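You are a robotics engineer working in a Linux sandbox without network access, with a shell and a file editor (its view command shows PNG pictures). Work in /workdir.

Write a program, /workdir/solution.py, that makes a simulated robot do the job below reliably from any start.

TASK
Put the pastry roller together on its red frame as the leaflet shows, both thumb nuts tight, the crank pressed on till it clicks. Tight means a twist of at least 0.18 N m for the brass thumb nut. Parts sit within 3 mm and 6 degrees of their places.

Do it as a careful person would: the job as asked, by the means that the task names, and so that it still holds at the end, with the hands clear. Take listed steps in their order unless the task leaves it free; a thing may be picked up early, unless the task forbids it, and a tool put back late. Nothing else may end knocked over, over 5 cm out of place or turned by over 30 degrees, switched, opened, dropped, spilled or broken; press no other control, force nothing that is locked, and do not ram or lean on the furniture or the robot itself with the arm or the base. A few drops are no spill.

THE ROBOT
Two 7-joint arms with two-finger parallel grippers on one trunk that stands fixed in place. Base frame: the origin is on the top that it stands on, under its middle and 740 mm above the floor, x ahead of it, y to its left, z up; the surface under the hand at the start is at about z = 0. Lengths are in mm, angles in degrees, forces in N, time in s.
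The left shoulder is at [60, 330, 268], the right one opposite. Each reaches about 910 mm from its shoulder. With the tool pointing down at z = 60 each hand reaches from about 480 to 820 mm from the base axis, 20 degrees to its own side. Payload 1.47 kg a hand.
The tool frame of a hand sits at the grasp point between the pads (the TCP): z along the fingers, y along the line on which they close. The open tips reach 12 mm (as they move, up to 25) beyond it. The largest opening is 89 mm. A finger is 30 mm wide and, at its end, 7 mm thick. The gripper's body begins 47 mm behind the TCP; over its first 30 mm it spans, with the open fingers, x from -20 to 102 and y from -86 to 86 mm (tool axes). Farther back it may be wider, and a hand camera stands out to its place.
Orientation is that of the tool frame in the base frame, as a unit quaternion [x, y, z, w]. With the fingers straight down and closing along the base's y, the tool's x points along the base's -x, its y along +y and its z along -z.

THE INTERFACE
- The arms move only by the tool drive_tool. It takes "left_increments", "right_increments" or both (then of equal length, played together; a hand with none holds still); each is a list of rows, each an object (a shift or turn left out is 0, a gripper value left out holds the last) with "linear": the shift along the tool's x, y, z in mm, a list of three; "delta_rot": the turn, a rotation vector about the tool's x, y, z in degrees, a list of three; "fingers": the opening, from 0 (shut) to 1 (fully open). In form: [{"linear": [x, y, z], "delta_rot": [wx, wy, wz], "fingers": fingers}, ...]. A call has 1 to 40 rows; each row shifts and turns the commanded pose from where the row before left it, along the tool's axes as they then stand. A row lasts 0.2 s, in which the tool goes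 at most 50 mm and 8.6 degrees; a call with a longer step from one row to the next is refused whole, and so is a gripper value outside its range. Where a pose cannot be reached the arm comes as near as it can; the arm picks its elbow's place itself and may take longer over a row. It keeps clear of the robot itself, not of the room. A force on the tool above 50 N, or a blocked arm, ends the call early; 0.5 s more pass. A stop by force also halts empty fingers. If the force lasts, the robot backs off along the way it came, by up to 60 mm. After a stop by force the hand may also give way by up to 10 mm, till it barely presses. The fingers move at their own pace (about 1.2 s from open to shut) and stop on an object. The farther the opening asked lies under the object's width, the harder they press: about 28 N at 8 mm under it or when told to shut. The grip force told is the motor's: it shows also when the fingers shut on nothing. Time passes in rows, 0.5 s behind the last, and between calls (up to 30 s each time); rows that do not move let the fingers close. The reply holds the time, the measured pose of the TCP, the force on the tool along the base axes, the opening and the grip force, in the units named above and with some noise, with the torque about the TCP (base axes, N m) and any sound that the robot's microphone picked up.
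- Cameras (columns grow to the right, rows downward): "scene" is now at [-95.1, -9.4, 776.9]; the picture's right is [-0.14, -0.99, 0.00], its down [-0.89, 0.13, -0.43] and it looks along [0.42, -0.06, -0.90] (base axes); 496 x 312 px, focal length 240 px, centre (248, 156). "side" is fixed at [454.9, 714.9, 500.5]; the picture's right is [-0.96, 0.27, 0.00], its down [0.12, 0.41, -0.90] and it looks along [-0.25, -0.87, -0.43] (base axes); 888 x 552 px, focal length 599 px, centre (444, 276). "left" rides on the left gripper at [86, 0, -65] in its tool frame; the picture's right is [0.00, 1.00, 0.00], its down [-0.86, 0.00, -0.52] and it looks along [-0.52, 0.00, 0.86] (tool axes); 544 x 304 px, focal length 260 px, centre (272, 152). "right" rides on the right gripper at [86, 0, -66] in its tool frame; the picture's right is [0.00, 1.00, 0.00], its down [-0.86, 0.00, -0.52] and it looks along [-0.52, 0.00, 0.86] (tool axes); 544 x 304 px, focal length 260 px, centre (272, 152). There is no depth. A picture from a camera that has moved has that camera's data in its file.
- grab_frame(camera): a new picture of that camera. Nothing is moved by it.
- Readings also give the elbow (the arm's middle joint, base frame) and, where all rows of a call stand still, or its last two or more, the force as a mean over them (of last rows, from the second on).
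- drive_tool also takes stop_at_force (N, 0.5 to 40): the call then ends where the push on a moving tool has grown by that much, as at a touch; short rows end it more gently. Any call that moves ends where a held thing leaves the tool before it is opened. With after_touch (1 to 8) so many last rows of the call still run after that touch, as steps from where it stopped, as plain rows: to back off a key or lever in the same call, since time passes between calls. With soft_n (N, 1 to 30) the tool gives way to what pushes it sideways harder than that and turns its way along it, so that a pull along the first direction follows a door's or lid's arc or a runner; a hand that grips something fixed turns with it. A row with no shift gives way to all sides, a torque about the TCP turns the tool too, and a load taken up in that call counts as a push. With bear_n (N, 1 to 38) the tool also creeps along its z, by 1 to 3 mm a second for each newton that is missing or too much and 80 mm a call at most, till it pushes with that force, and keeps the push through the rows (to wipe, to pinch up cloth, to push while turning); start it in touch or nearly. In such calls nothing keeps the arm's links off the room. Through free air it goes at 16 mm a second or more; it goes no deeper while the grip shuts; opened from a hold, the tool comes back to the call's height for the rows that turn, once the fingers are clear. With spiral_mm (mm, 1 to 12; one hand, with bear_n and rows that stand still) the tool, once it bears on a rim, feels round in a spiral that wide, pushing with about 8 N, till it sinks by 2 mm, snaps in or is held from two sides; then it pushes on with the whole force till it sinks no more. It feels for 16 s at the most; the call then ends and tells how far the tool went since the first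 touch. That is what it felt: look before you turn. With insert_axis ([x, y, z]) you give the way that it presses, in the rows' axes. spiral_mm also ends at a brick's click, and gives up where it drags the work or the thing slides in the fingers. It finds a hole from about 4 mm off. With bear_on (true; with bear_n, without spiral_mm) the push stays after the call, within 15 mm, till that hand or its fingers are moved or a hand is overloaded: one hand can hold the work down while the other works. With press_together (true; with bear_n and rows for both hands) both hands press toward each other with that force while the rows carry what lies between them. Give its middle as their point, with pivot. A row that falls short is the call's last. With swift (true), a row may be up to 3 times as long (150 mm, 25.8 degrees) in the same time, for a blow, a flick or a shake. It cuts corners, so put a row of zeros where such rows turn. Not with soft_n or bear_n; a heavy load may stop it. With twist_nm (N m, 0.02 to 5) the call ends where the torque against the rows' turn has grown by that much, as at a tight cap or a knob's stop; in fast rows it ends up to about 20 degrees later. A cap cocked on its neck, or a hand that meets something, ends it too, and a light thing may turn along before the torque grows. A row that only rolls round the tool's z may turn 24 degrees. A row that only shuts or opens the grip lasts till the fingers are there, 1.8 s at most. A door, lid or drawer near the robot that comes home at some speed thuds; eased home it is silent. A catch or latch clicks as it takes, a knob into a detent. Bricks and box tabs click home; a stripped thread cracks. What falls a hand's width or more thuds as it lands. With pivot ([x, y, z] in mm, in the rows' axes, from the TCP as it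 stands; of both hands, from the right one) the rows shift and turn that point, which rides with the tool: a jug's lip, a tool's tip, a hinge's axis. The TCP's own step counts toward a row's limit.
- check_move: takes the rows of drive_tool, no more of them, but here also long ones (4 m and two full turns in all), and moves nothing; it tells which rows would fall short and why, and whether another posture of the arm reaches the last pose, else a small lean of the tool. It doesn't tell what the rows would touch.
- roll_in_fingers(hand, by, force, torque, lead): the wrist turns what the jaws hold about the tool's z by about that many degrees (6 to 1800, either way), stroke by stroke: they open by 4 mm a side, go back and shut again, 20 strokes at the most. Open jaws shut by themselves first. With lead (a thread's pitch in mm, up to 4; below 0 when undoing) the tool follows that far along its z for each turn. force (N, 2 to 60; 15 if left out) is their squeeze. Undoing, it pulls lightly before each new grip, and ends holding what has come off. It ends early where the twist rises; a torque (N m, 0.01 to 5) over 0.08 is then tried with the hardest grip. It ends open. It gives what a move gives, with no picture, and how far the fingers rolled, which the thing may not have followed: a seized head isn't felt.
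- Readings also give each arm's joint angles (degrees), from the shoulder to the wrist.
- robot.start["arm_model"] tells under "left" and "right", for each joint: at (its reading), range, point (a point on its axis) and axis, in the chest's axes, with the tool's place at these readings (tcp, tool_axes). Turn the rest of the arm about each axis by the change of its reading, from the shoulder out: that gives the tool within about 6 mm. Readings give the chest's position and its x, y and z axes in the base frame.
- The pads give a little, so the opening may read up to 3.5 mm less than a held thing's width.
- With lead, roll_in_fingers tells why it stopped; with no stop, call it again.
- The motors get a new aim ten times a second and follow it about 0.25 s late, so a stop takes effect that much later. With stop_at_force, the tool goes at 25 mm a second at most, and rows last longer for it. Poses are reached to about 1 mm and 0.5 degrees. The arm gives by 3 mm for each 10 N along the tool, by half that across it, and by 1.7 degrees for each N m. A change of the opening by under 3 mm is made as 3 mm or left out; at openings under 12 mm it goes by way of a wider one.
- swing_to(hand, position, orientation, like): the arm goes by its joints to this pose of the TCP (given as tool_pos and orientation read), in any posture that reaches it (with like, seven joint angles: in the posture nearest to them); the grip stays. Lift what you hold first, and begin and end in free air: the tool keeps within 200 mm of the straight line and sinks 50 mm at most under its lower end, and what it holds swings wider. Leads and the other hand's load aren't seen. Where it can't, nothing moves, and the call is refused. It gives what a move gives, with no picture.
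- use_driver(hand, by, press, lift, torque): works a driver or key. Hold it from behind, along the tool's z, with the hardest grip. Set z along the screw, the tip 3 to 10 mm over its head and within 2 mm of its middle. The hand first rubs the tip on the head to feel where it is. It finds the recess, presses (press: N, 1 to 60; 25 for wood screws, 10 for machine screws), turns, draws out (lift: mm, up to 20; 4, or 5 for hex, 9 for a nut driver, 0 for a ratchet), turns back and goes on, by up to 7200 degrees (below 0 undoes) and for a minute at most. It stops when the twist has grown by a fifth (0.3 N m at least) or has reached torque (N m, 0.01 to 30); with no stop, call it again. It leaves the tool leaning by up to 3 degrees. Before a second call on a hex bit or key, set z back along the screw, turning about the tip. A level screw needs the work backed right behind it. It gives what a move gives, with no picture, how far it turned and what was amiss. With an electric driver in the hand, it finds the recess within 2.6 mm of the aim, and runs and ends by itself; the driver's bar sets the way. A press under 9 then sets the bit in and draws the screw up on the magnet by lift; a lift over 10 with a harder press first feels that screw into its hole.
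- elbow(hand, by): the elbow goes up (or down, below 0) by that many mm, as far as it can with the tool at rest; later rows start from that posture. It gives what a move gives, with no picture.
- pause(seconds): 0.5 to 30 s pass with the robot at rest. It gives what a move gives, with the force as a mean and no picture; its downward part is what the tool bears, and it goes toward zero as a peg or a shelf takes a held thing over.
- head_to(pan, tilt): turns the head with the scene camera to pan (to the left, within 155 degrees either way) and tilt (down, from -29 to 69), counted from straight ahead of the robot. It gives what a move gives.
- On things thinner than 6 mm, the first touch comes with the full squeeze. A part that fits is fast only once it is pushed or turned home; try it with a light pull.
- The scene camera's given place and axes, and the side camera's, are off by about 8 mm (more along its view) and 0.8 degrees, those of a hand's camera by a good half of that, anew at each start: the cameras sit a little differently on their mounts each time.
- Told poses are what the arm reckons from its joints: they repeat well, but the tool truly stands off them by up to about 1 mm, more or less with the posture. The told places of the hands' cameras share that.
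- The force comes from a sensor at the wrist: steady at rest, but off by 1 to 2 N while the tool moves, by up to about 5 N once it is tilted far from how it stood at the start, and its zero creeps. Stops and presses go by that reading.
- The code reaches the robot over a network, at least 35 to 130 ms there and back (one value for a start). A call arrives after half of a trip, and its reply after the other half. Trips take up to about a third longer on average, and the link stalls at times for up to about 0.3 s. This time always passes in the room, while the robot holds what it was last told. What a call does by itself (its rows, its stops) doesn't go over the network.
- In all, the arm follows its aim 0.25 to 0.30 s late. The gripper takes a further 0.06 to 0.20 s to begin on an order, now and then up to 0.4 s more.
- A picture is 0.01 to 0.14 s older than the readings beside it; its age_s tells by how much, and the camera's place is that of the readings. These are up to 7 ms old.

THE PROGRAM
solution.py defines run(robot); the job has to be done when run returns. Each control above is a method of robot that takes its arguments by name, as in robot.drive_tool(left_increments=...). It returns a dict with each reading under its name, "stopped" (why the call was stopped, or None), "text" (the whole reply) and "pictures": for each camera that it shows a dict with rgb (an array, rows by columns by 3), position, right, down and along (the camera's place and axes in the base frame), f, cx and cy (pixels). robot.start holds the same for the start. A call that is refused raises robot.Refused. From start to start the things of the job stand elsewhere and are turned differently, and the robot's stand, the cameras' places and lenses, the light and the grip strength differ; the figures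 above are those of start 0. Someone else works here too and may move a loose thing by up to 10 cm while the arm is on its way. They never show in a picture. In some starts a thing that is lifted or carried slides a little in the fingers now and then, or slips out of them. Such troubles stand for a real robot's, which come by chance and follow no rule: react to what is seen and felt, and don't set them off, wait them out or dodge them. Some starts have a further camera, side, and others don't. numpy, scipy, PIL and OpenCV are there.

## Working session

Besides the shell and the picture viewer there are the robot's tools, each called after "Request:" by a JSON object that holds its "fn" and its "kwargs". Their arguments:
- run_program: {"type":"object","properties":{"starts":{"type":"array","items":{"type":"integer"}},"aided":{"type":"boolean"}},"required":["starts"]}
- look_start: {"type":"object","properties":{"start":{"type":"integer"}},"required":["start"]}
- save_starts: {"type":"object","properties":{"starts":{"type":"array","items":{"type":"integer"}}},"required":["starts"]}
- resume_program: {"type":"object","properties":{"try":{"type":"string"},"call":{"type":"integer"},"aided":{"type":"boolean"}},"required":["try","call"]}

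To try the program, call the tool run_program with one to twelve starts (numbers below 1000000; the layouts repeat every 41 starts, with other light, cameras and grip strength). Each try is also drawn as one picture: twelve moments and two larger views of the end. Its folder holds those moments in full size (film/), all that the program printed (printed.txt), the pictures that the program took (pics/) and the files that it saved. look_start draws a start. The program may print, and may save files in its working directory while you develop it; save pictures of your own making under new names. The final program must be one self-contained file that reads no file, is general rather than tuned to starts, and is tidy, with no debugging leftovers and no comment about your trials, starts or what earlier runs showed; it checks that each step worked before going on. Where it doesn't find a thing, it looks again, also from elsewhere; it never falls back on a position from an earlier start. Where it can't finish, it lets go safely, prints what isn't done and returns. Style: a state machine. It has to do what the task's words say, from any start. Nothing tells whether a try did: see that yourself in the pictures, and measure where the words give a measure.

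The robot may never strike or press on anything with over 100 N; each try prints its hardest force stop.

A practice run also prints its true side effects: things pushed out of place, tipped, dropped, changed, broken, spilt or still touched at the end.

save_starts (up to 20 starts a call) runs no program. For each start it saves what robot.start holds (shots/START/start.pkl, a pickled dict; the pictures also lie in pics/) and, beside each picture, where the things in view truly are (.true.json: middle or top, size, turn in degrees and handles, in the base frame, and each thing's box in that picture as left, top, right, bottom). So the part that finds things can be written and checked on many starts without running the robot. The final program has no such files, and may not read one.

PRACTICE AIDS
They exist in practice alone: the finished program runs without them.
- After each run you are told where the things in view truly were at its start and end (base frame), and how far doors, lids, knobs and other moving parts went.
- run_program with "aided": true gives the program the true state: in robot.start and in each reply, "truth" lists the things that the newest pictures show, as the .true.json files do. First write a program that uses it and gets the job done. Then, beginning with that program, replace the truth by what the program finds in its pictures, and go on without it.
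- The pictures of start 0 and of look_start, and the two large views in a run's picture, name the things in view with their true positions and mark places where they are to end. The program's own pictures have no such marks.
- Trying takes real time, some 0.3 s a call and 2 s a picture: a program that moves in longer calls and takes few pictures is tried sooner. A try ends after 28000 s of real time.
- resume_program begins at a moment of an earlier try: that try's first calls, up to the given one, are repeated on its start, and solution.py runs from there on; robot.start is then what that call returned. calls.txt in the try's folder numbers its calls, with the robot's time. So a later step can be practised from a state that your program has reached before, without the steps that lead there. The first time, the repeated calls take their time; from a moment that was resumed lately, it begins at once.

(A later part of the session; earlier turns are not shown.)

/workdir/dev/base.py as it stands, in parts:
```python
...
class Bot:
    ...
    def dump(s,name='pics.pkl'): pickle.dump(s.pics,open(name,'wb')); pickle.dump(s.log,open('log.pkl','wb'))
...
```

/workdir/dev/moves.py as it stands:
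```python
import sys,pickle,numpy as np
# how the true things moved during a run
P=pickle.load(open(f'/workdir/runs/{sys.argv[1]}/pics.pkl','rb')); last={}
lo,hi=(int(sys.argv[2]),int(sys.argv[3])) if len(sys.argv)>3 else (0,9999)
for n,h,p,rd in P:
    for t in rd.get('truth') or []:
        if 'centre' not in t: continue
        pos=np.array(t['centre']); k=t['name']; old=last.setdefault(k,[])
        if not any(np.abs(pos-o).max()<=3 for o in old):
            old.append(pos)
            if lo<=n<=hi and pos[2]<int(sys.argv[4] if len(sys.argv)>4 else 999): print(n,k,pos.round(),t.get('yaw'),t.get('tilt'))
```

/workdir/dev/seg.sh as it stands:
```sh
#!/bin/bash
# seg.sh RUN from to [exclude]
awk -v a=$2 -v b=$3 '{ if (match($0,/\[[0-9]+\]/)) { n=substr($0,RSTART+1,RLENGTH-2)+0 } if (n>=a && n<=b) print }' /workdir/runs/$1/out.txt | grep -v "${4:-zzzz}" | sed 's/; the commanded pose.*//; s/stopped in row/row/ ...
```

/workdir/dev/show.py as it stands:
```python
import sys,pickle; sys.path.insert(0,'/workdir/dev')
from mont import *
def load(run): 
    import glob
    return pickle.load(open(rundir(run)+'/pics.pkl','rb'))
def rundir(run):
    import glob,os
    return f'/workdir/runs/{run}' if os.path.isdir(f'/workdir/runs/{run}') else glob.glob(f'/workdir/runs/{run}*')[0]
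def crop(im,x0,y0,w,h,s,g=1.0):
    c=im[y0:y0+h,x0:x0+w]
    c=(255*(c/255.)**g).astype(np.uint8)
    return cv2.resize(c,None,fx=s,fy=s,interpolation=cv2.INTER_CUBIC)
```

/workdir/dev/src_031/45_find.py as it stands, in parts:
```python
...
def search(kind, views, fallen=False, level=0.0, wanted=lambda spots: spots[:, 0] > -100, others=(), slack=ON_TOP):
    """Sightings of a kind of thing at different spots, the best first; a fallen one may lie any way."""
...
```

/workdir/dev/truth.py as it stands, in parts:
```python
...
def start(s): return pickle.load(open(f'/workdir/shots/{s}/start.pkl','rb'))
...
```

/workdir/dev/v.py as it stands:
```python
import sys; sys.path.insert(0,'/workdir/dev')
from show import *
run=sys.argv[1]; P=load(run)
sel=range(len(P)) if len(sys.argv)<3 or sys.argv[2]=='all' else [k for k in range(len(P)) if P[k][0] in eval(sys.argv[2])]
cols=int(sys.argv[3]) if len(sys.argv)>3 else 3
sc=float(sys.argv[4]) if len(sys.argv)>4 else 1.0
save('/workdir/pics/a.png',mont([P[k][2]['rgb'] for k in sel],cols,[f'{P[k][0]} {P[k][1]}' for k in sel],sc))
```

```bash
cd /workdir; python3 dev/moves.py 032_start37 405 1300 | cut -c1-100; dev/seg.sh 032_start37 408 720 "sink\|aim\|review\|travel\|TEXT\|at grasp\|aside\|sighting.* 0\.[0-4][0-9]* [0-9]$" 150 | head -50; python3 dev/v.py 032_start37 "range(410,426)" 2 1.0; cp pics/a.png pics/b.png;  python3 dev/v.py 032_start36 "range(456,476)" 2 1.0
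```

```text
408 roller bridge [ 208. -127.   64.] -104.0 0
415 roller bridge [ 342. -260.  161.] -100.0 24
524 yellow tiffin tier [ 145. -900.   15.] 0.0 0
 [408] load 21.8 [0.77 0.77] [-0.04 0.36 0.1 ] [-0.04 0.36 0.1 ]
[408] t=630 == offer (bridge)
FORCED DROP offer bridge
bridge: it slipped out of the fingers
[415] t=639 == recover (bridge)
[416] t=642 == choose (bridge)
[416] t=642 == find (bridge)
 [427] on frame 27.33 [-0.88 0.19 2.33 0.35 -0.64 -0.05] [0.24 0.26 0.16 0.53 0.75]
 [435] on frame -0.49 [ 0.17 -0.39 -0.49 1.59 0.16 -0.79] [0.28 0.24 0.43 0.88 0.83]
 [452] sighting bridge [ 495.63 -441.07 11.96] [-0. -0. 1.] 0.52 0
[452] t=726 == choose (bridge)
 [452] try bridge False right 19.14 [ 495.63 -441.07 12. ] [ 0. 0. -1.] 33.5 
[455] t=739 == approach (bridge)
 [456] confirm bridge [ 500.48 -442.66 11.99] [ 4.55 -1.62 -0.01 0. -0. 3.29] [0.01 0.04 0.04 0.08 1. 0.07 0.96]
[457] t=740 == choose (bridge)
[457] t=740 == find (bridge)
 [499] on frame 0.17 [ 0.56 -0.71 0.16 1.62 -0.03 -0.38] [0.27 0.24 0.39 0.89 0.83]
 [518] sighting bridge [ 493.74 -440.89 11.96] [ 0. -0. 1.] 0.52 0
 [558] check: right hand would fall short: row 6, 7, 8, 9, 10, 11, 12, 13, 14, 15, 16, 17, 18, 19, 20, 21, 22, 23, 24 (row 6: the arm would meet the o
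 [559] check: right hand would fall short: row 6, 7, 8, 9, 10, 11, 12, 13, 14, 15, 16, 17, 18, 19, 20, 21, 22, 23, 24 (row 6: the arm would meet the o
 [560] check: right hand would fall short: row 5, 6, 7, 8, 9, 10, 11, 12, 13 (row 5: the arm would meet the other arm; short by 1.0 mm and 3.0 degrees
 [561] check: right hand would fall short: row 5, 6, 7, 8, 9, 10, 11, 12, 13 (row 5: the arm would meet the other arm; short by 1.0 mm and 4.0 degrees
 [562] check: right hand would fall short: row 4, 5, 6, 7, 8, 9, 10, 11, 12, 13, 14, 15, 16, 17 (row 4: the arm would meet the other arm; short by 1.0
 [563] check: right hand would fall short: row 4, 5, 6, 7, 8, 9, 10, 11, 12, 13, 14, 15, 16, 17 (row 4: the arm would meet the other arm; short by 1.0
bridge: it is not to be found
[563] t=922 == recover (bridge)
[564] t=927 == choose (bridge)
[564] t=927 == find (bridge)
 [640] check: right hand would fall short: row 6, 7, 8, 9, 10, 11, 12, 13, 14, 15, 16, 17, 18, 19, 20, 21, 22, 23, 24 (row 6: the arm would meet the o
 [641] check: right hand would fall short: row 6, 7, 8, 9, 10, 11, 12, 13, 14, 15, 16, 17, 18, 19, 20, 21, 22, 23, 24 (row 6: the arm would meet the o
 [642] check: right hand would fall short: row 6, 7, 8, 9, 10, 11, 12, 13 (row 6: the arm would meet the other arm; short by 2.0 mm and 8.0 degrees; a
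 [643] check: right hand would fall short: row 6, 7, 8, 9, 10, 11, 12, 13 (row 6: the arm would meet the other arm; short by 2.0 mm and 8.0 degrees; a
 [644] check: right hand would fall short: row 4, 5, 6, 7, 8, 9, 10, 11, 12, 13, 14, 15, 16, 17 (row 4: the arm would meet the other arm; short by 1.0
 [645] check: right hand would fall short: row 4, 5, 6, 7, 8, 9, 10, 11, 12, 13, 14, 15, 16, 17 (row 4: the arm would meet the other arm; short by 1.0
 [662] on frame -0.08 [ 0.44 -0.35 -0.08 1.48 -0.32 -0.96] [0.28 0.25 0.38 0.88 0.83]
bridge: it is not to be found
[662] t=1084 == recover (bridge)
[662] t=1084 == choose (bridge)
[662] t=1084 == find (bridge)
 [670] sighting bridge [ 494.02 -437.45 11.99] [0. 0. 1.] 0.53 0
[670] t=1110 == choose (bridge)
 [670] try bridge False right 19.8 [ 494.02 -437.45 12. ] [ 0. 0. -1.] 33.5 
[673] t=1118 == approach (bridge)
 [674] confirm bridge [ 495.21 -436.4 11.98] [ 1.1 1.03 -0.01 0. 0. 1.18] [0. 0.03 0.04 0.06 1. 0.05 0.96]
[675] t=1120 == choose (bridge)
[675] t=1120 == find (bridge)
 [684] stray pale [ 587.5 -355. 10. ] 18
[708] t=1174 == choose (bridge)
bridge: no hand can get at it
[708] t=1174 == recover (bridge)
```

View /workdir/pics/b.png

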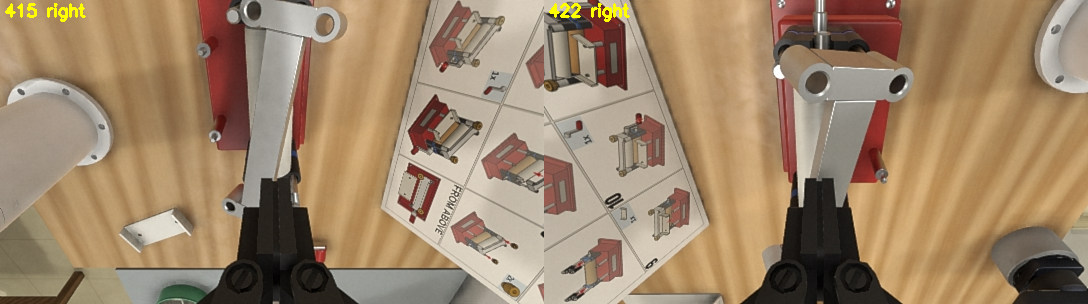

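```bash
cd /workdir; python3 dev/v.py 032_start36 "[497,688,501,505]" 2 1.0
```

```text
(no output)
```

View /workdir/pics/a.png

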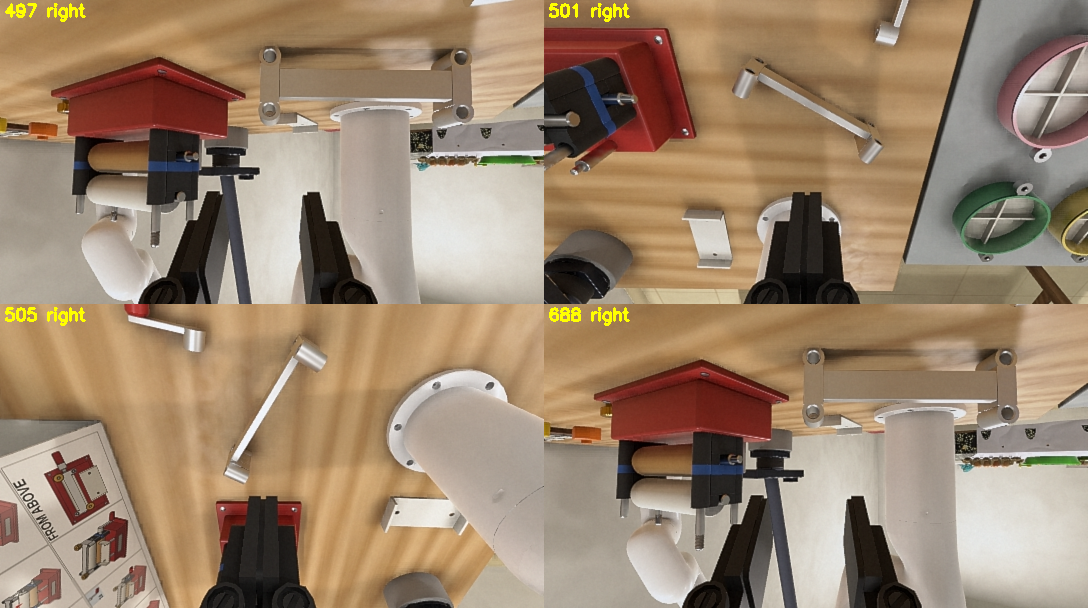

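```bash
cd /workdir; python3 dev/moves.py 032_start39 730 1080 | cut -c1-100; dev/seg.sh 032_start39 735 1030 "aim\|review\|travel\|at grasp\|aside\|sighting.* 0\.[0-4][0-9]* [0-9]$\|confirm\|== approach\|== grasp\|== choose\|out of reach" 150 | head -110
```

```text
733 brass thumb nut [320.  93.  62.] -74.0 0
739 brass thumb nut [326.  82.  12.] -66.0 47
770 brass thumb nut [355. 112.  12.] -54.0 49
795 orange stamp button [450. 490.  10.] -90.0 0
799 stamp spring [390. 418.  11.] -90.0 0
841 brass thumb nut [378. 149.  12.] -61.0 49
854 brass thumb nut [401. 187.  12.] -64.0 49
866 tart stamp leaflet [619. 490. 133.] -90.0 0
892 brass thumb nut [400. 187.  64.] -63.0 49
897 brass thumb nut [ 359. -180.  218.] -156.0 49
899 brass thumb nut [ 359. -181.  187.] -156.0 49
907 brass thumb nut [ 356. -183.  204.] -149.0 56
913 brass thumb nut [ 360. -308.   78.] 121.0 56
927 brass thumb nut [ 360. -308.   12.] 114.0 47
937 brass thumb nut [ 361. -307.   64.] 113.0 49
940 brass thumb nut [ 363. -180.  219.] 83.0 49
942 brass thumb nut [ 363. -181.  188.] 83.0 49
948 brass thumb nut [ 363. -183.  204.] 84.0 48
992 brass thumb nut [ 341. -300.    9.] -23.0 180
1022 brass thumb nut [ 341. -300.   61.] -23.0 180
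1046 brass thumb nut [ 363. -311.   65.] 59.0 90
1050 brass thumb nut [ 340. -308.   76.] -6.0 0
1059 brass thumb nut [ 341. -309.    9.] -6.0 0
1069 brass thumb nut [ 341. -309.   60.] -7.0 0
 [735] TEXT heard: thud
right thumb nut: it slipped out of the fingers
[739] t=1244 == recover (right thumb nut)
[740] t=1247 == find (right thumb nut)
 [749] sighting thumb nut [327.27 80.53 12.54] [-1. -0. 0.] 0.64 0
 [749] try right thumb nut False right 13.68 [327.27 80.53 12.55] [-0.34 -0.36 -0.87] 43.11 
[753] t=1268 == find (right thumb nut)
 [760] stray gold [327.5 80. 10. ] 18
 [760] try right thumb nut False right 1.6 [327.5 80. 10. ] [ 0. -0. -1.] 0 [31.82 31.82 0. ]
[763] t=1289 == shove (right thumb nut)
[767] t=1299 == find (right thumb nut)
 [774] sighting thumb nut [355.99 111.45 12.52] [-1. 0. -0.] 0.65 0
 [774] sighting thumb nut [448.94 413.97 12.6 ] [-1. 0. 0.] 0.53 0
 [774] try right thumb nut False left 13.88 [355.99 111.45 12.55] [-0.32 -0.38 -0.87] 43.11 
[782] t=1323 == find (right thumb nut)
 [791] sighting thumb nut [448.29 413.64 12.57] [-1. 0. 0.] 0.57 0
 [791] sighting thumb nut [355.02 111.62 12.5 ] [-1. -0. 0.] 0.55 0
 [791] try right thumb nut False left 15.57 [448.29 413.64 12.55] [-0.06 -0.5 -0.87] 43.11 
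[796] t=1343 == find (right thumb nut)
 [804] sighting thumb nut [356.28 103.9 8.64] [-0. 0. -1.] 0.58 0
 [804] try right thumb nut False left 16.35 [356.28 103.9 8.65] [-0.29 0.4 -0.87] 43.11 
[809] t=1366 == find (right thumb nut)
 [818] sighting thumb nut [270.54 329.86 12.56] [-1. -0. -0.] 0.68 0
 [818] sighting thumb nut [417.78 307.62 12.56] [-1. -0. 0.] 0.64 0
 [818] sighting thumb nut [447.64 413.28 12.56] [-1. 0. 0.] 0.53 0
 [818] sighting thumb nut [356.02 115.04 8.62] [-0. 0. 1.] 0.52 0
 [818] stray gold [357.5 112.5 10. ] 15
 [818] try right thumb nut False left 36.07 [270.54 329.86 12.55] [-0.45 0.22 -0.87] 43.11 
[823] t=1387 == find (right thumb nut)
 [830] sighting thumb nut [359.2 112.43 12.53] [-1. -0. -0.] 0.5 1
 [830] try right thumb nut False left 1.72 [357.5 112.5 10. ] [-0. 0. -1.] 0 [22.5 38.97 0. ]
[833] t=1408 == shove (right thumb nut)
[837] t=1418 == find (right thumb nut)
 [845] sighting thumb nut [379.48 150.29 8.72] [ 0. -0. -1.] 0.5 0
 [845] stray gold [377.5 152.5 10. ] 15
 [845] try right thumb nut False left 1.73 [377.5 152.5 10. ] [-0. 0. -1.] 0 [22.5 38.97 0. ]
[847] t=1438 == shove (right thumb nut)
[851] t=1447 == find (right thumb nut)
 [859] sighting thumb nut [449.73 417.76 8.67] [-0. 0. 1.] 0.54 0
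 [859] stray gold [402.5 187.5 10. ] 15
 [859] try right thumb nut True left 0.03 [449.73 417.76 8.65] [-0. 0. -1.] 43.6 
[863] t=1464 == find (right thumb nut)
 [870] sighting thumb nut [405.37 191.18 8.64] [-0. 0. 1.] 0.56 1
 [878] sighting thumb nut [402.42 187.55 8.59] [-0. -0. 1.] 0.57 0
 [878] try right thumb nut True left 0.08 [402.42 187.55 8.65] [-0. 0. -1.] 43.6 
 [889] gripped 27.5 [ 0.6 -0.6 1. ] [-0.98 -0.29 0. -0. 0. 0. ] [0.58 0.22 0.69]
 [892] load 27.5 [0.43 0.43] [-1.04 0.22 -1.44] [-1.04 0.22 -1.44]
[892] t=1501 == offer (right thumb nut)
 [897] load 27.5 [0.46 0.46] [-1.25 0.72 -0.36] [-1.25 0.72 -0.36]
 [899] load 27.5 [0.41 0.41] [-0.83 0.17 -1.46] [-0.83 0.17 -1.46]
 [899] target [ 0.05 0.42 -0.04 0. -0. 0.07] [0.65 0.21]
[901] t=1516 == screw (right thumb nut)
 [902] TEXT row 6 (left hand): touch
 [902] sink 13.94 [ 0.59 -1.03] [ 0.2 -0.3 1.2] [0.1 0.06 0.02] False
 [903] TEXT the left tool went since the first touch: [-3.3, -0.9, -1.4]
 [903] TEXT row 8 (left hand): it sank and bears again, or is held from two sides
 [903] feel 12.25 [-3.5 -1. -1.7] row 8 (left hand): it sank and bears again, or is held from two sides
 [904] TEXT row 4 (left hand): touch
 [904] sink 12.24 [0.2 0. ] [ 0.9 -1.1 1.1] [0.07 0.06 0.02] False
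 [905] TEXT the left tool went since the first touch: [0.0, -0.4, -0.4]
 [905] TEXT row 8 (left hand): it sank and bears again, or is held from two sides
 [905] feel 12.04 [ 0.4 -0.6 -0.2] row 8 (left hand): it sank and bears again, or is held from two sides
right thumb nut: it does not go on
[905] t=1532 == recover (right thumb nut)
 [907] load 27.2 [0.44 0.44] [-0.69 -0.63 -1.38] [-0.69 -0.63 -1.38]
[907] t=1534 == set_down (right thumb nut)
 [913] load 27.2 [0.49 0.49] [-0.36 -0.65 -1.34] [-0.36 -0.65 -1.34]
 [915] set down [-0.51 0.03 -0.2 ] [ 0.2 -0.2 3.2]
 [918] try right thumb nut True right 0.53 [ 360. -310. 8.65] [-0. 0. -1.] 43.6 
 [934] gripped 27.2 [ 0. -0.3 0.8] [-0.32 0.82 0.01 0. 0. -0. ] [0.69 0.22 0.62]
 [937] load 27.2 [0.51 0.51] [-0.56 0.52 -0.92] [-0.56 0.52 -0.92]
[937] t=1581 == offer (right thumb nut)
 [940] load 27.2 [0.46 0.46] [-0.65 0.57 -1.27] [-0.65 0.57 -1.27]
 [942] load 27.2 [0.42 0.42] [-0.1 -0.18 -1.5 ] [-0.1 -0.18 -1.5 ]
 [942] target [-0.02 -0.36 0.02 0. 0. -0.01] [0.66 0.17]
[944] t=1591 == screw (right thumb nut)
 [945] TEXT row 6 (right hand): touch
 [945] sink 12.78 [ 0.79 -0.07] [-0.3 -0.4 0.9] [ 0.03 0.01 -0.01] False
 [946] TEXT the right tool went since the first touch: [0.2, -2.6, -0.2]
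 [946] TEXT row 8 (right hand): it sank and bears again, or is held from two sides
 [946] feel 12.29 [ 0.4 -2.5 -0.5] row 8 (right hand): it sank and bears again, or is held from two sides
right thumb nut: it does not go on
[946] t=1597 == recover (right thumb nut)
 [948] load 27.2 [0.51 0.51] [-0.83 -0.05 -0.09] [-0.83 -0.05 -0.09]
[948] t=1599 == set_down (right thumb nut)
 [951] load 27.2 [0.54 0.54] [-0.75 -0.09 0.54] [-0.75 -0.09 0.54]
 [953] TEXT row 9 (right hand): touch
 [953] set down [-0.04 -0.26 -0.39] [-0.3 -0.5 0.6]
 [956] try right thumb nut True right 0.53 [ 360. -310. 8.65] [-0. -0. -1.] 43.6 
 [967] gripped 28.0 [-0.1 -0.3 0.4] [-1.73 -1.13 -0. -0. 0. 0. ] [0.39 0.56 0.79]
 [970] load 28.0 [0.4 0.4] [-0.48 0.43 0.4 ] [-0.48 0.43 0.4 ]
[970] t=1627 == offer (right thumb nut)
 [974] load 28.0 [0.45 0.45] [-0.59 0.35 -1.46] [-0.59 0.35 -1.46]
 [976] load 28.0 [0.48 0.48] [-0.44 0.43 -1.21] [-0.44 0.43 -1.21]
 [976] target [ 0.22 -0.57 -0.01 -0. 0. -0.03] [0.81 0.16]
[978] t=1639 == screw (right thumb nut)
 [979] TEXT row 5 (right hand): touch
 [979] sink 13.71 [0.5 0.71] [-0.5 -0.7 1. ] [ 0.09 0.01 -0.01] False
 [980] TEXT the right tool went since the first touch: [3.2, -2.8, -5.3]
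 [980] TEXT row 8 (right hand): it sank and bears again, or is held from two sides
 [980] feel 8.28 [ 2.9 -2.7 -5.4] row 8 (right hand): it sank and bears again, or is held from two sides
 [981] TEXT row 4 (right hand): touch
 [981] sink 8.18 [0.4 0.2] [0.7 0. 1.1] [ 0.06 -0.09 -0.02] False
 [982] TEXT heard: thud
[984] t=1652 == tighten (right thumb nut)
 [985] TEXT fingers rolled: 0.0
 [985] TEXT strokes: 0
 [985] TEXT stopped: the jaws are shut, and hold nothing
 [985] rolled [ 364.1 -182.9 187.6] [-0.1 -0.3 0.4] [ 0.04 -0.01 -0.01] [ 10.2 -23.6 14.6 146.2 7.3 57.3 109.2]
 [986] TEXT fingers rolled: 0.0
```

```bash
cd /workdir; python3 - <<'E'
import glob,re,pickle,numpy as np
F={}
for f in sorted(glob.glob('runs/*/out.txt')):
    s=int(f.split('start')[1].split('/')[0])%41
    m=re.search(r'\] frame \[\s*([-\d.]+)\s+([-\d.]+)\s+([-\d.]+)\s*\]\s+([-\d.]+)',open(f).read())
    if m: F[s]=(round(float(m[1]),-1),round(float(m[2]),-1),round(float(m[4])))
print(sorted(F.items())); print([s for s in range(41) if s not in F])
pickle.dump(F,open('dev/frames.pkl','wb'))
E
grep -h "TEXT stopped" runs/0[23]*/out.txt | sed 's/.*TEXT//' | sort | uniq -c; python3 - <<'E'
import pickle
s=pickle.load(open('/workdir/shots/0/start.pkl','rb')) if __import__('os').path.exists('/workdir/shots/0/start.pkl') else None
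print(s['arm_model']['right']['range'],s['arm_model']['left']['range'])
E
```

```text
[(0, (290.0, -60.0, 0)), (1, (340.0, -10.0, 0)), (2, (340.0, -260.0, 0)), (3, (340.0, -360.0, 0)), (4, (340.0, -60.0, 0)), (5, (340.0, -110.0, 0)), (6, (340.0, -60.0, 0)), (7, (340.0, -60.0, 0)), (8, (340.0, -10.0, 0)), (9, (340.0, -60.0, 0)), (11, (340.0, -260.0, 0)), (12, (340.0, -60.0, 0)), (14, (290.0, -10.0, 0)), (15, (340.0, -60.0, 0)), (16, (340.0, -60.0, 0)), (17, (340.0, -60.0, 0)), (19, (340.0, -160.0, 0)), (20, (290.0, -60.0, 0)), (21, (340.0, -60.0, 0)), (22, (340.0, -260.0, 0)), (23, (290.0, -60.0, 0)), (24, (290.0, -10.0, 0)), (25, (290.0, -10.0, 0)), (26, (340.0, -260.0, 0)), (27, (340.0, -260.0, 0)), (28, (340.0, -160.0, 0)), (29, (340.0, -260.0, 0)), (31, (290.0, -10.0, 0)), (32, (340.0, -60.0, 0)), (33, (340.0, -60.0, 0)), (34, (290.0, -60.0, 0)), (35, (340.0, -110.0, 0)), (36, (290.0, -110.0, 0)), (37, (340.0, -260.0, 0)), (38, (340.0, -260.0, 0)), (39, (340.0, -110.0, 0))]
[10, 13, 18, 30, 40]
      8  stopped in row 10 (left hand): the force on the tool changed by as much as was asked; the commanded pose now lies on the row's line, as far along as the tool got
      8  stopped in row 10 (right hand): the force on the tool changed by as much as was asked; the commanded pose now lies on the row's line, as far along as the tool got
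      1  stopped in row 11 (left hand): the arm was blocked (forearm on something outside); the commanded pose is now the measured one
      2  stopped in row 11 (right hand): the force on the tool changed by as much as was asked; the commanded pose now lies on the row's line, as far along as the tool got
      1  stopped in row 11 (right hand): the held thing left the tool; the commanded pose is now the measured one
      2  stopped in row 12 (left hand): the force on the tool changed by as much as was asked; the commanded pose now lies on the row's line, as far along as the tool got
      8  stopped in row 12 (right hand): the force on the tool changed by as much as was asked; the commanded pose now lies on the row's line, as far along as the tool got
      6  stopped in row 13 (left hand): the force on the tool changed by as much as was asked; the commanded pose now lies on the row's line, as far along as the tool got
      3  stopped in row 13 (right hand): the force on the tool changed by as much as was asked; the commanded pose now lies on the row's line, as far along as the tool got
      1  stopped in row 14 (left hand): the force on the tool changed by as much as was asked; the commanded pose now lies on the row's line, as far along as the tool got
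      4  stopped in row 14 (right hand): the force on the tool changed by as much as was asked; the commanded pose now lies on the row's line, as far along as the tool got
      1  stopped in row 14 (right hand): the held thing left the tool; the commanded pose is now the measured one
      2  stopped in row 2 (left hand): it sank and bears again, or is held from two sides; the commanded pose is now the measured one
      6  stopped in row 2 (left hand): the force on the tool changed by as much as was asked; the commanded pose now lies on the row's line, as far along as the tool got
      1  stopped in row 2 (right hand): it sank and bears again, or is held from two sides; the commanded pose is now the measured one
     15  stopped in row 3 (left hand): the force on the tool changed by as much as was asked; the commanded pose now lies on the row's line, as far along as the tool got
     15  stopped in row 3 (right hand): the force on the tool changed by as much as was asked; the commanded pose now lies on the row's line, as far along as the tool got
      1  stopped in row 3 (right hand): the held thing left the tool; the commanded pose is now the measured one
     13  stopped in row 4 (left hand): the force on the tool changed by as much as was asked; the commanded pose now lies on the row's line, as far along as the tool got
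      3  stopped in row 4 (left hand): the held thing left the tool; the commanded pose is now the measured one
     10  stopped in row 4 (right hand): the force on the tool changed by as much as was asked; the commanded pose now lies on the row's line, as far along as the tool got
      9  stopped in row 4 (right hand): the held thing left the tool; the commanded pose is now the measured one
     15  stopped in row 5 (left hand): the force on the tool changed by as much as was asked; the commanded pose now lies on the row's line, as far along as the tool got
      1  stopped in row 5 (left hand): the force on the tool passed its limit at 64 N (the readings are from after the stop); the commanded pose is now the measured one
      2  stopped in row 5 (left hand): the force on the tool passed its limit at 68 N (the readings are from after the stop); the commanded pose is now the measured one
      1  stopped in row 5 (left hand): the force on the tool passed its limit at 74 N (the readings are from after the stop); the commanded pose is now the measured one
      1  stopped in row 5 (left hand): the held thing left the tool; the commanded pose is now the measured one
     49  stopped in row 5 (right hand): the force on the tool changed by as much as was asked; the commanded pose now lies on the row's line, as far along as the tool got
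     16  stopped in row 6 (left hand): the force on the tool changed by as much as was asked; the commanded pose now lies on the row's line, as far along as the tool got
     45  stopped in row 6 (right hand): the force on the tool changed by as much as was asked; the commanded pose now lies on the row's line, as far along as the tool got
      6  stopped in row 7 (left hand): the force on the tool changed by as much as was asked; the commanded pose now lies on the row's line, as far along as the tool got
      1  stopped in row 7 (left hand): the held thing left the tool; the commanded pose is now the measured one
     28  stopped in row 7 (right hand): the force on the tool changed by as much as was asked; the commanded pose now lies on the row's line, as far along as the tool got
      1  stopped in row 7 (right hand): the held thing left the tool; the commanded pose is now the measured one
     39  stopped in row 8 (left hand): it sank and bears again, or is held from two sides; the commanded pose is now the measured one
     38  stopped in row 8 (left hand): the force on the tool changed by as much as was asked; the commanded pose now lies on the row's line, as far along as the tool got
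      1  stopped in row 8 (left hand): the held thing left the tool; the commanded pose is now the measured one
     46  stopped in row 8 (right hand): it sank and bears again, or is held from two sides; the commanded pose is now the measured one
     55  stopped in row 8 (right hand): the force on the tool changed by as much as was asked; the commanded pose now lies on the row's line, as far along as the tool got
      1  stopped in row 8 (right hand): the force on the tool passed its limit at 50 N (the readings are from after the stop) (hand on the other arm); the commanded pose is now the measured one
      1  stopped in row 8 (right hand): the held thing left the tool; the commanded pose is now the measured one
      1  stopped in row 9 (left hand): the arm was blocked; the commanded pose is now the measured one
     20  stopped in row 9 (left hand): the force on the tool changed by as much as was asked; the commanded pose now lies on the row's line, as far along as the tool got
     42  stopped in row 9 (right hand): the force on the tool changed by as much as was asked; the commanded pose now lies on the row's line, as far along as the tool got
      1  stopped in row 9 (right hand): the held thing left the tool; the commanded pose is now the measured one
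      5  stopped: the jaws are shut, and hold nothing
     53  stopped: the twist at the wrist rose to the torque asked for
[[-175.0, 175.0], [-116.0, 118.0], [-175.0, 175.0], [-3.0, 181.0], [-175.0, 175.0], [-95.0, 178.0], [-175.0, 175.0]] [[-175.0, 175.0], [-116.0, 118.0], [-175.0, 175.0], [-3.0, 181.0], [-175.0, 175.0], [-95.0, 178.0], [-175.0, 175.0]]
```

```bash
cd /workdir && ls && wc -l src/* && cat src/00_head.py src/10_pose.py src/20_solids.py src/30_things.py
```

```text
dev
pics
runs
shots
solution.py
src
start0
    12 src/00_head.py
    71 src/10_pose.py
   173 src/20_solids.py
   168 src/30_things.py
   207 src/40_vision.py
   155 src/45_find.py
   193 src/50_arm.py
   209 src/60_room.py
   264 src/70_plan.py
   658 src/80_job.py
  2110 total
"""Assembles the pastry roller on its red frame, step by step as its leaflet shows.

Lengths are in mm, angles in degrees and forces in N.  A pose is a 4 x 4 matrix.
"""
import functools
import itertools
import math

import cv2
import numpy as np
from scipy.spatial.transform import Rotation


# ---------------------------------------------------------------- poses

X, Y, Z = np.eye(3)


def pose(position=(0, 0, 0), turn=None):
    matrix = np.eye(4)
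    matrix[:3, 3] = position
    if turn is not None:
        matrix[:3, :3] = turn
    return matrix


def shift(x=0.0, y=0.0, z=0.0):
    return pose((x, y, z))


def spin(vector):
    """The pose that turns by a rotation vector."""
    return pose(turn=cv2.Rodrigues(np.radians(np.asarray(vector, float)))[0])


def nudge(six):
    """The pose with the given three shifts and rotation vector."""
    return shift(*six[:3]) @ spin(six[3:])


def flat(x, y, z, yaw):
    return shift(x, y, z) @ spin(Z * yaw)


def inverse(matrix):
    return pose(-matrix[:3, :3].T @ matrix[:3, 3], matrix[:3, :3].T)


def carry(matrix, points):
    return np.asarray(points, float) @ matrix[:3, :3].T + matrix[:3, 3]


def turn_of(matrix):
    return Rotation.from_matrix(matrix[:3, :3]).as_rotvec(degrees=True)


def heading_of(vectors):
    return np.degrees(np.arctan2(vectors[..., 1], vectors[..., 0]))


def yaw_of(matrix):  #dev
    return heading_of(matrix[:3, 0])  #dev


def raised(matrix, height):
    return shift(z=max(height - matrix[2, 3], 0.0)) @ matrix


def norm(vectors):
    return np.sqrt(np.einsum("...i,...i->...", vectors, vectors))


def largest(vectors):
    return np.maximum(np.maximum(vectors[..., 0], vectors[..., 1]), vectors[..., 2])


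def unit(vectors):
    return vectors / np.maximum(norm(vectors), 1e-9)[..., None]


def first_of(option):
    return option[0]


# ---------------------------------------------------------------- solids
#
# Every solid tells its edges as seen from an eye (points, tangents, the way out of the solid
# or zero at an inner edge, and which of them face the eye), whether it hides points from
# that eye, and how far points are from it.

SKIN = 0.35


def along(length, step):
    count = max(1, round(length / step))
    return (np.arange(count) + 0.5) / count


def circle(centre, axis, radius, step):
    first = unit(np.cross(axis, X if abs(axis[0]) < 0.9 else Y))
    second = np.cross(axis, first)
    angle = 2 * np.pi * along(max(2 * np.pi * radius, 10 * step), step)[:, None]
    out = np.cos(angle) * first + np.sin(angle) * second
    return centre + radius * out, np.cross(axis, out), out


class Box:
    def __init__(self, xs, ys, zs, rounded=0.0):
        self.low, self.high = np.array([xs, ys, zs], float).T
        self.rounded = rounded
        self.sampled = {}

    def sample(self, step):
        axes, rows = np.eye(3), []
        middle, half = (self.low + self.high) / 2, (self.high - self.low) / 2
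        for k, one, two in itertools.product(range(3), (-1, 1), (-1, 1)):
            first, second = one * axes[k - 1], two * axes[k - 2]
            for t in along(2 * half[k], step):
                point = middle + half * (first + second + (2 * t - 1) * axes[k])
                rows.append((point, axes[k], first, second))
        return np.array(rows).transpose(1, 0, 2)

    def edges(self, eye, step):
        if step not in self.sampled:
            self.sampled[step] = self.sample(step)
        points, tangents, first, second = self.sampled[step]
        ray = eye - points
        sees_first, sees_second = np.sum(ray * first, 1) > 0, np.sum(ray * second, 1) > 0
        outline = sees_first != sees_second
        out = unit(np.cross(tangents, ray))
        out *= (np.sign(np.sum(out * (first + second), 1)) * outline)[:, None]
        if self.rounded:
            return points + self.rounded * (out - first - second), tangents, out, outline
        return points, tangents, out, sees_first | sees_second

    def hides(self, points, eye):
        ray, skin = eye - points + 1e-9, SKIN + 0.3 * self.rounded
        one, two = (self.low + skin - points) / ray, (self.high - skin - points) / ray
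        enter, leave = largest(np.minimum(one, two)), -largest(-np.maximum(one, two))
        return (leave > np.maximum(enter, 0)) & (enter < 1)

    def distance(self, points):
        beyond = np.maximum(self.low - points, points - self.high)
        return norm(np.maximum(beyond, 0)) + np.minimum(largest(beyond), 0)

    def hull(self):
        return np.array(list(itertools.product(*zip(self.low, self.high))))


class Rod:
    def __init__(self, start, end, radius):
        self.start, self.end, self.radius = np.array(start, float), np.array(end, float), radius
        self.length = norm(self.end - self.start)
        self.axis = (self.end - self.start) / self.length

    def edges(self, eye, step):
        pieces = []
        for centre, face in ((self.start, -self.axis), (self.end, self.axis)):
            points, tangents, radial = circle(centre, self.axis, self.radius, step)
            ray = eye - points
            sees_face, sees_side = ray @ face > 0, np.sum(ray * radial, 1) > 0
            out = unit(np.cross(tangents, ray))
            out *= (np.sign(np.sum(out * (radial + face), 1)) * (sees_face != sees_side))[:, None]
            pieces.append((points, tangents, out, sees_face | sees_side))
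        toward = eye - self.start
        toward = toward - (toward @ self.axis) * self.axis
        cosine = min(1.0, self.radius / max(norm(toward), 1e-9))
        line = self.start + along(self.length, step)[:, None] * (self.end - self.start)
        ones = np.ones((len(line), 1))
        for side in (-1, 1):
            out = cosine * unit(toward) + side * math.sqrt(1 - cosine ** 2) * np.cross(self.axis, unit(toward))
            pieces.append((line + self.radius * out, ones * self.axis, ones * out, ones[:, 0] * cosine < 1))
        return [np.concatenate(column) for column in zip(*pieces)]

    def hides(self, points, eye):
        offset, ray = points - self.start, eye - points
        height, climb = offset @ self.axis, ray @ self.axis + 1e-9
        offset, ray = offset - height[:, None] * self.axis, ray - climb[:, None] * self.axis
        a, b = np.sum(ray * ray, 1) + 1e-12, np.sum(offset * ray, 1)
        spread = b * b - a * (np.sum(offset * offset, 1) - (self.radius - SKIN) ** 2)
        root = np.sqrt(np.maximum(spread, 0))
        one, two = (SKIN - height) / climb, (self.length - SKIN - height) / climb
        enter = np.maximum((-b - root) / a, np.minimum(one, two))
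        leave = np.minimum((-b + root) / a, np.maximum(one, two))
        return (spread > 0) & (leave > np.maximum(enter, 0)) & (enter < 1)

    def distance(self, points):
        offset = points - self.start
        height = offset @ self.axis
        beside = norm(offset - height[..., None] * self.axis) - self.radius
        beyond = np.maximum(-height, height - self.length)
        return np.hypot(np.maximum(beside, 0), np.maximum(beyond, 0)) + np.minimum(np.maximum(beside, beyond), 0)

    def hull(self):
        return np.concatenate([circle(centre, self.axis, self.radius, self.radius / 2.5)[0]
                               for centre in (self.start, self.end)])


class Bore:
    """The rim of a hole in a face that looks along the axis."""

    def __init__(self, centre, axis, radius):
        self.centre, self.axis, self.radius = np.array(centre, float), np.array(axis, float), radius

    def edges(self, eye, step):
        points, tangents, _ = circle(self.centre, self.axis, self.radius, step * 0.7)
        return points, tangents, 0 * points, unit(eye - points) @ self.axis > 0.2


def upright(x, y, zs, radius):
    return Rod((x, y, zs[0]), (x, y, zs[1]), radius)


def lying(x, ys, z, radius):
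    return Rod((x, ys[0], z), (x, ys[1], z), radius)


class Shape:
    """A rigid thing made of solids."""

    def __init__(self, solids, bores=()):
        self.solids, self.bores = list(solids), list(bores)
        hulls = [solid.hull() for solid in self.solids]
        self.hull, self.splits = np.concatenate(hulls), np.cumsum([len(hull) for hull in hulls])[:-1]
        self.middle = (self.hull.min(0) + self.hull.max(0)) / 2
        self.corners = np.array(list(itertools.product(*zip(self.hull.min(0), self.middle, self.hull.max(0)))))

    def hides(self, points, eye):
        return np.any([solid.hides(points, eye) for solid in self.solids], 0)

    def distance(self, points):
        return np.min([solid.distance(points) for solid in self.solids], 0)

    def cloud(self, step):
        """Points that lie a step apart on the solids' surfaces."""
        clouds = []
        for solid in self.solids:
            hull = solid.hull()
            lines = [np.linspace(low, high, 1 + math.ceil((high - low) / step))
                     for low, high in zip(hull.min(0), hull.max(0))]
            points = np.stack(np.meshgrid(*lines), -1).reshape(-1, 3)
            clouds += [points[np.abs(solid.distance(points) + 0.4 * step) < 0.6 * step], hull]
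        return np.concatenate(clouds)

    def edges(self, eye, step):
        """Points, tangents and outward directions of all edges, and which of them show."""
        pieces = [piece.edges(eye, step) for piece in self.solids + self.bores]
        points, tangents, out, shows = [np.concatenate(column) for column in zip(*pieces)]
        owner = np.concatenate([np.full(len(piece[0]), k) for k, piece in enumerate(pieces)])
        shows &= ~self.hides(points, eye)
        for k, solid in enumerate(self.solids):
            shows &= (owner == k) | (owner >= len(self.solids)) | (solid.distance(points) > SKIN)
        beside = points + out
        out[self.hides(beside + 300 * unit(beside - eye), eye)] = 0
        return points, tangents, out, shows


# ---------------------------------------------------------------- the things of the job
#
# A part's own axes are the frame's when it is in place: the rollers lie along y, the crank is
# on the side of -y, the chute on the side of -x and z is up.

SIDE_Y, POST_X, POST_RADIUS = 70.0, 20.0, 4.0
DECK_Z, SHORT_POST_Z, STUD_Z = 55.0, 146.0, 162.0
PEG_X, PEG_Y, PEG_SHOULDER_Z, PEG_Z = -56.0, 40.0, 92.5, 99.0
BLOCK_HEIGHT, SPACER_HEIGHT, BRIDGE_HEIGHT, NUT_HEIGHT = 30.0, 9.0, 24.0, 18.0
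NOTCH_Z, SHAFT_RADIUS, ROLLER_RADIUS = 20.3, 4.5, 18.0
STUB_ROOT_Y, STUB_END_Y, CRANK_THROW = -90.0, -100.0, 52.0


def pin(x, y, low, high, radius):
    return [upright(x, y, (low, high - 1.2), radius), upright(x, y, (high - 2.2, high), radius - 1.2)]


def post_height(x, y):
    return STUD_Z if x * y < 0 else SHORT_POST_Z


def link(y, height):
    """The two bosses that slide over a pair of posts, and their holes."""
    return ([upright(x, y, (0, height), 7.9) for x in (-POST_X, POST_X)],
            [Bore((x, y, height), Z, 4.4) for x in (-POST_X, POST_X)])


def frame_shapes():
    body = [Box((-74.8, 44.8), (-99.8, 99.8), (0.3, 7), 0.5), Box((-65.5, 33.3), (-81.5, 81.5), (4, DECK_Z - 1), 2)]
    pins = []
    for side in (-1, 1):
        for x in (-POST_X, POST_X):
            pins += pin(x, side * SIDE_Y, DECK_Z - 3, post_height(x, side), POST_RADIUS - 0.1)
        pins += [upright(PEG_X, side * PEG_Y, (DECK_Z - 3, PEG_SHOULDER_Z), 5.9)]
        pins += pin(PEG_X, side * PEG_Y, PEG_SHOULDER_Z - 3, PEG_Z, 3)
    return Shape(body), Shape(pins)


def block_shape():
    bosses, holes = link(0, BLOCK_HEIGHT)
    web = [Box((-20, 20), (-7, 7), (0, NOTCH_Z))]
    web += [Box(xs, (-7, 7), (0, BLOCK_HEIGHT)) for xs in ((-20, -5.5), (5.5, 20))]
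    return Shape(bosses + web, holes)


def spacer_shape():
    bosses, holes = link(0, SPACER_HEIGHT)
    return Shape(bosses + [Box((-20, 20), (-7, 7), (0, SPACER_HEIGHT))], holes)


def bridge_shape():
    solids, holes = [Box((-10.6, 10.6), (-SIDE_Y, SIDE_Y), (16, BRIDGE_HEIGHT - 0.2))], []
    for y in (-SIDE_Y, SIDE_Y):
        bosses, bores = link(y, BRIDGE_HEIGHT)
        solids += bosses + [Box((-20, 20), (y - 7, y + 7), (0, BRIDGE_HEIGHT))]
        holes += bores
    return Shape(solids, holes)


def roller_shape(driven):
    solids = [lying(0, (-60.2, 60.2), 0, ROLLER_RADIUS),
              lying(0, (STUB_ROOT_Y if driven else -81, 81), 0, SHAFT_RADIUS)]
    return Shape(solids + [lying(0, (STUB_END_Y, STUB_ROOT_Y + 1), 0, 3)] * driven)


def chute_shape():
    walls = [Box((-27, 27), ys, (0, 18)) for ys in ((-56, -52.5), (52.5, 56))]
    return Shape([Box((-27, 27), (-56, 56), (0, 4))] + walls, [Bore((0, y, 4), Z, 3.5) for y in (-PEG_Y, PEG_Y)])


def nut_shape():
    return Shape([upright(0, 0, (0, 7), 8), upright(0, 0, (6.3, NUT_HEIGHT - 0.7), 12.8)],
                 [Bore((0, 0, NUT_HEIGHT), Z, 4)])


def crank_shape():
    return Shape([lying(0, (-18, 0), 0, 9.8), Box((0, 58), (-18, -12), (-5.5, 5.5)),
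                  lying(CRANK_THROW, (-52, -18), 0, 9.8), lying(CRANK_THROW, (-56, -51), 0, 7)],
                 [Bore((0, 0, 0), Y, 3.6)])


def tip_reach(opening):
    """How far the finger tips stand beyond the TCP."""
    return math.sqrt(59.0 ** 2 - (opening / 2 - 7.5) ** 2) - 34.0


def finger_solids(opening):
    gap, tip = opening / 2, tip_reach(opening)
    steps = ((7.5, 0, 17), (11.5, 17, 38), (17, 38, 50), (30, 50, 58), (58 - 0.37 * gap, 58, 110))
    return [Box((-15, 15), sorted((side * gap, side * (gap + thickness))), (tip - back, tip - front))
            for side in (-1, 1) for thickness, front, back in steps]


@functools.cache
def hand_shape(opening):
    """The gripper with its camera, and the room that they sweep as they back off."""
    return Shape(finger_solids(opening) + [
        Box((-21, 21), (-50, 50), (-77, -47)), Box((-38, 38), (-53, 53), (-160, -77)),
        Box((-62, -35), (-19, 19), (-200, -77)), Box((68, 104), (-17, 17), (-200, -48)),
        Box((30, 80), (-9, 9), (-200, -70)), upright(0, 0, (-290, -160), 46)])


REVERSED = spin(Z * 180)


class Kind:
    """A kind of thing.

    It is told by its marks: a colour for all of it, or colours with the pieces that have them.  Its
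    rests are the ways it lies steadily on a top, the right way up first; its stances also include
    the shaky ones.  From a tipped pose it falls over to the right way up.  Its twins are the turns
    after which it looks the same.  A pinch is a point in it and the line on which the jaws close.
    """

    def __init__(self, name, shape, marks, pinches=(), toppled=(), shaky=(), tipped=(), twins=(REVERSED,), inner=0.2):
        self.name, self.shape, self.pinches = name, shape, pinches
        self.marks = [(marks, shape)] if isinstance(marks, str) else marks
        self.size = np.ptp(shape.hull, axis=0).max()
        self.inner, self.cloud = inner, shape.cloud(4.0 if pinches else 6.0)
        self.rests = [self.grounded(spin(vector)) for vector in (0 * Z, *toppled)]
        self.stances = self.rests + [self.grounded(spin(vector)) for vector in shaky]
        self.tipped = [self.grounded(spin(vector)) for vector in tipped]
        self.twins = [np.eye(4), *twins]

    def skin(self):
        return self.shape.cloud(0.9)

    def gap(self, one, two):
        """How far apart two places are, where twins count as the same."""
        corners = self.shape.corners
        return min(norm(carry(one, corners) - carry(two @ twin, corners)).max() for twin in self.twins)

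    def lowest(self, place):
        return carry(place, self.shape.hull)[:, 2].min()

    def grounded(self, place):
        return shift(z=-self.lowest(place)) @ place

    def can_rest(self, place):
        return any(rest[2, :3] @ (place @ twin)[2, :3] > 0.99 for rest in self.rests for twin in self.twins)


FRAME_BODY, FRAME_PINS = frame_shapes()
WOODEN_MARKS = [("pale", Shape([lying(0, (-90, -61), 0, 3.5), lying(0, (61, 81), 0, 3.5)])),
                ("pale", Shape([lying(0, (STUB_END_Y + 1, -84), 0, 3.5)])),
                ("wood", Shape(roller_shape(True).solids[:1]))]
ROLLED = (spin(Y * 11), spin(Y * -11))
FLIPPED = shift(z=SPACER_HEIGHT) @ spin(X * 180)
ROUND_BARREL = [((0, y, 0), X) for y in (0, -12, 12)]

FRAME = Kind("frame", Shape(FRAME_BODY.solids + FRAME_PINS.solids), [("red", FRAME_BODY)], twins=())
BLOCK = Kind("bearing block", block_shape(), "dark", [((0, 0, 15), axis) for axis in (X, Y, Z)],
             toppled=(X * 90, X * 180), shaky=(Y * 90,))
SPACER = Kind("spacer", spacer_shape(), "blue", [((0, 0, 4.5), axis) for axis in (X, Y, Z)],
              toppled=(X * 90,), shaky=(Y * 90,), twins=(REVERSED, FLIPPED, FLIPPED @ REVERSED))
DRIVE_ROLLER = Kind("wooden roller", roller_shape(True), WOODEN_MARKS, ROUND_BARREL, twins=ROLLED)
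TOP_ROLLER = Kind("white roller", roller_shape(False), "pale", ROUND_BARREL,
                  twins=[REVERSED, *ROLLED, *(REVERSED @ twin for twin in ROLLED)])
BRIDGE = Kind("bridge", bridge_shape(), "pale", [((0, 0, 20), X), ((-16, SIDE_Y, 12), Y)],
              toppled=(Y * 90, Y * 180))
NUT = Kind("thumb nut", nut_shape(), "gold", [((0, 0, 12), Y), ((0, 0, 8.65), Z)], toppled=(Y * 90, Y * 180),
           twins=[spin(Z * angle) for angle in range(30, 360, 30)], inner=0.5)
CHUTE = Kind("chute", chute_shape(), "pale", [((0, 54.25, 12), Y), ((-16, 54.25, 12), Y), ((0, 0, 2), X)],
             toppled=(Y * 90, X * 90, Y * 180))
CRANK = Kind("crank", crank_shape(), [("red", Shape(crank_shape().solids[2:]))],
             [((26, -15, 0), Y), ((CRANK_THROW, -37, 0), X)], toppled=(X * 180,), tipped=(Y * -64, Y * -76), twins=())
```

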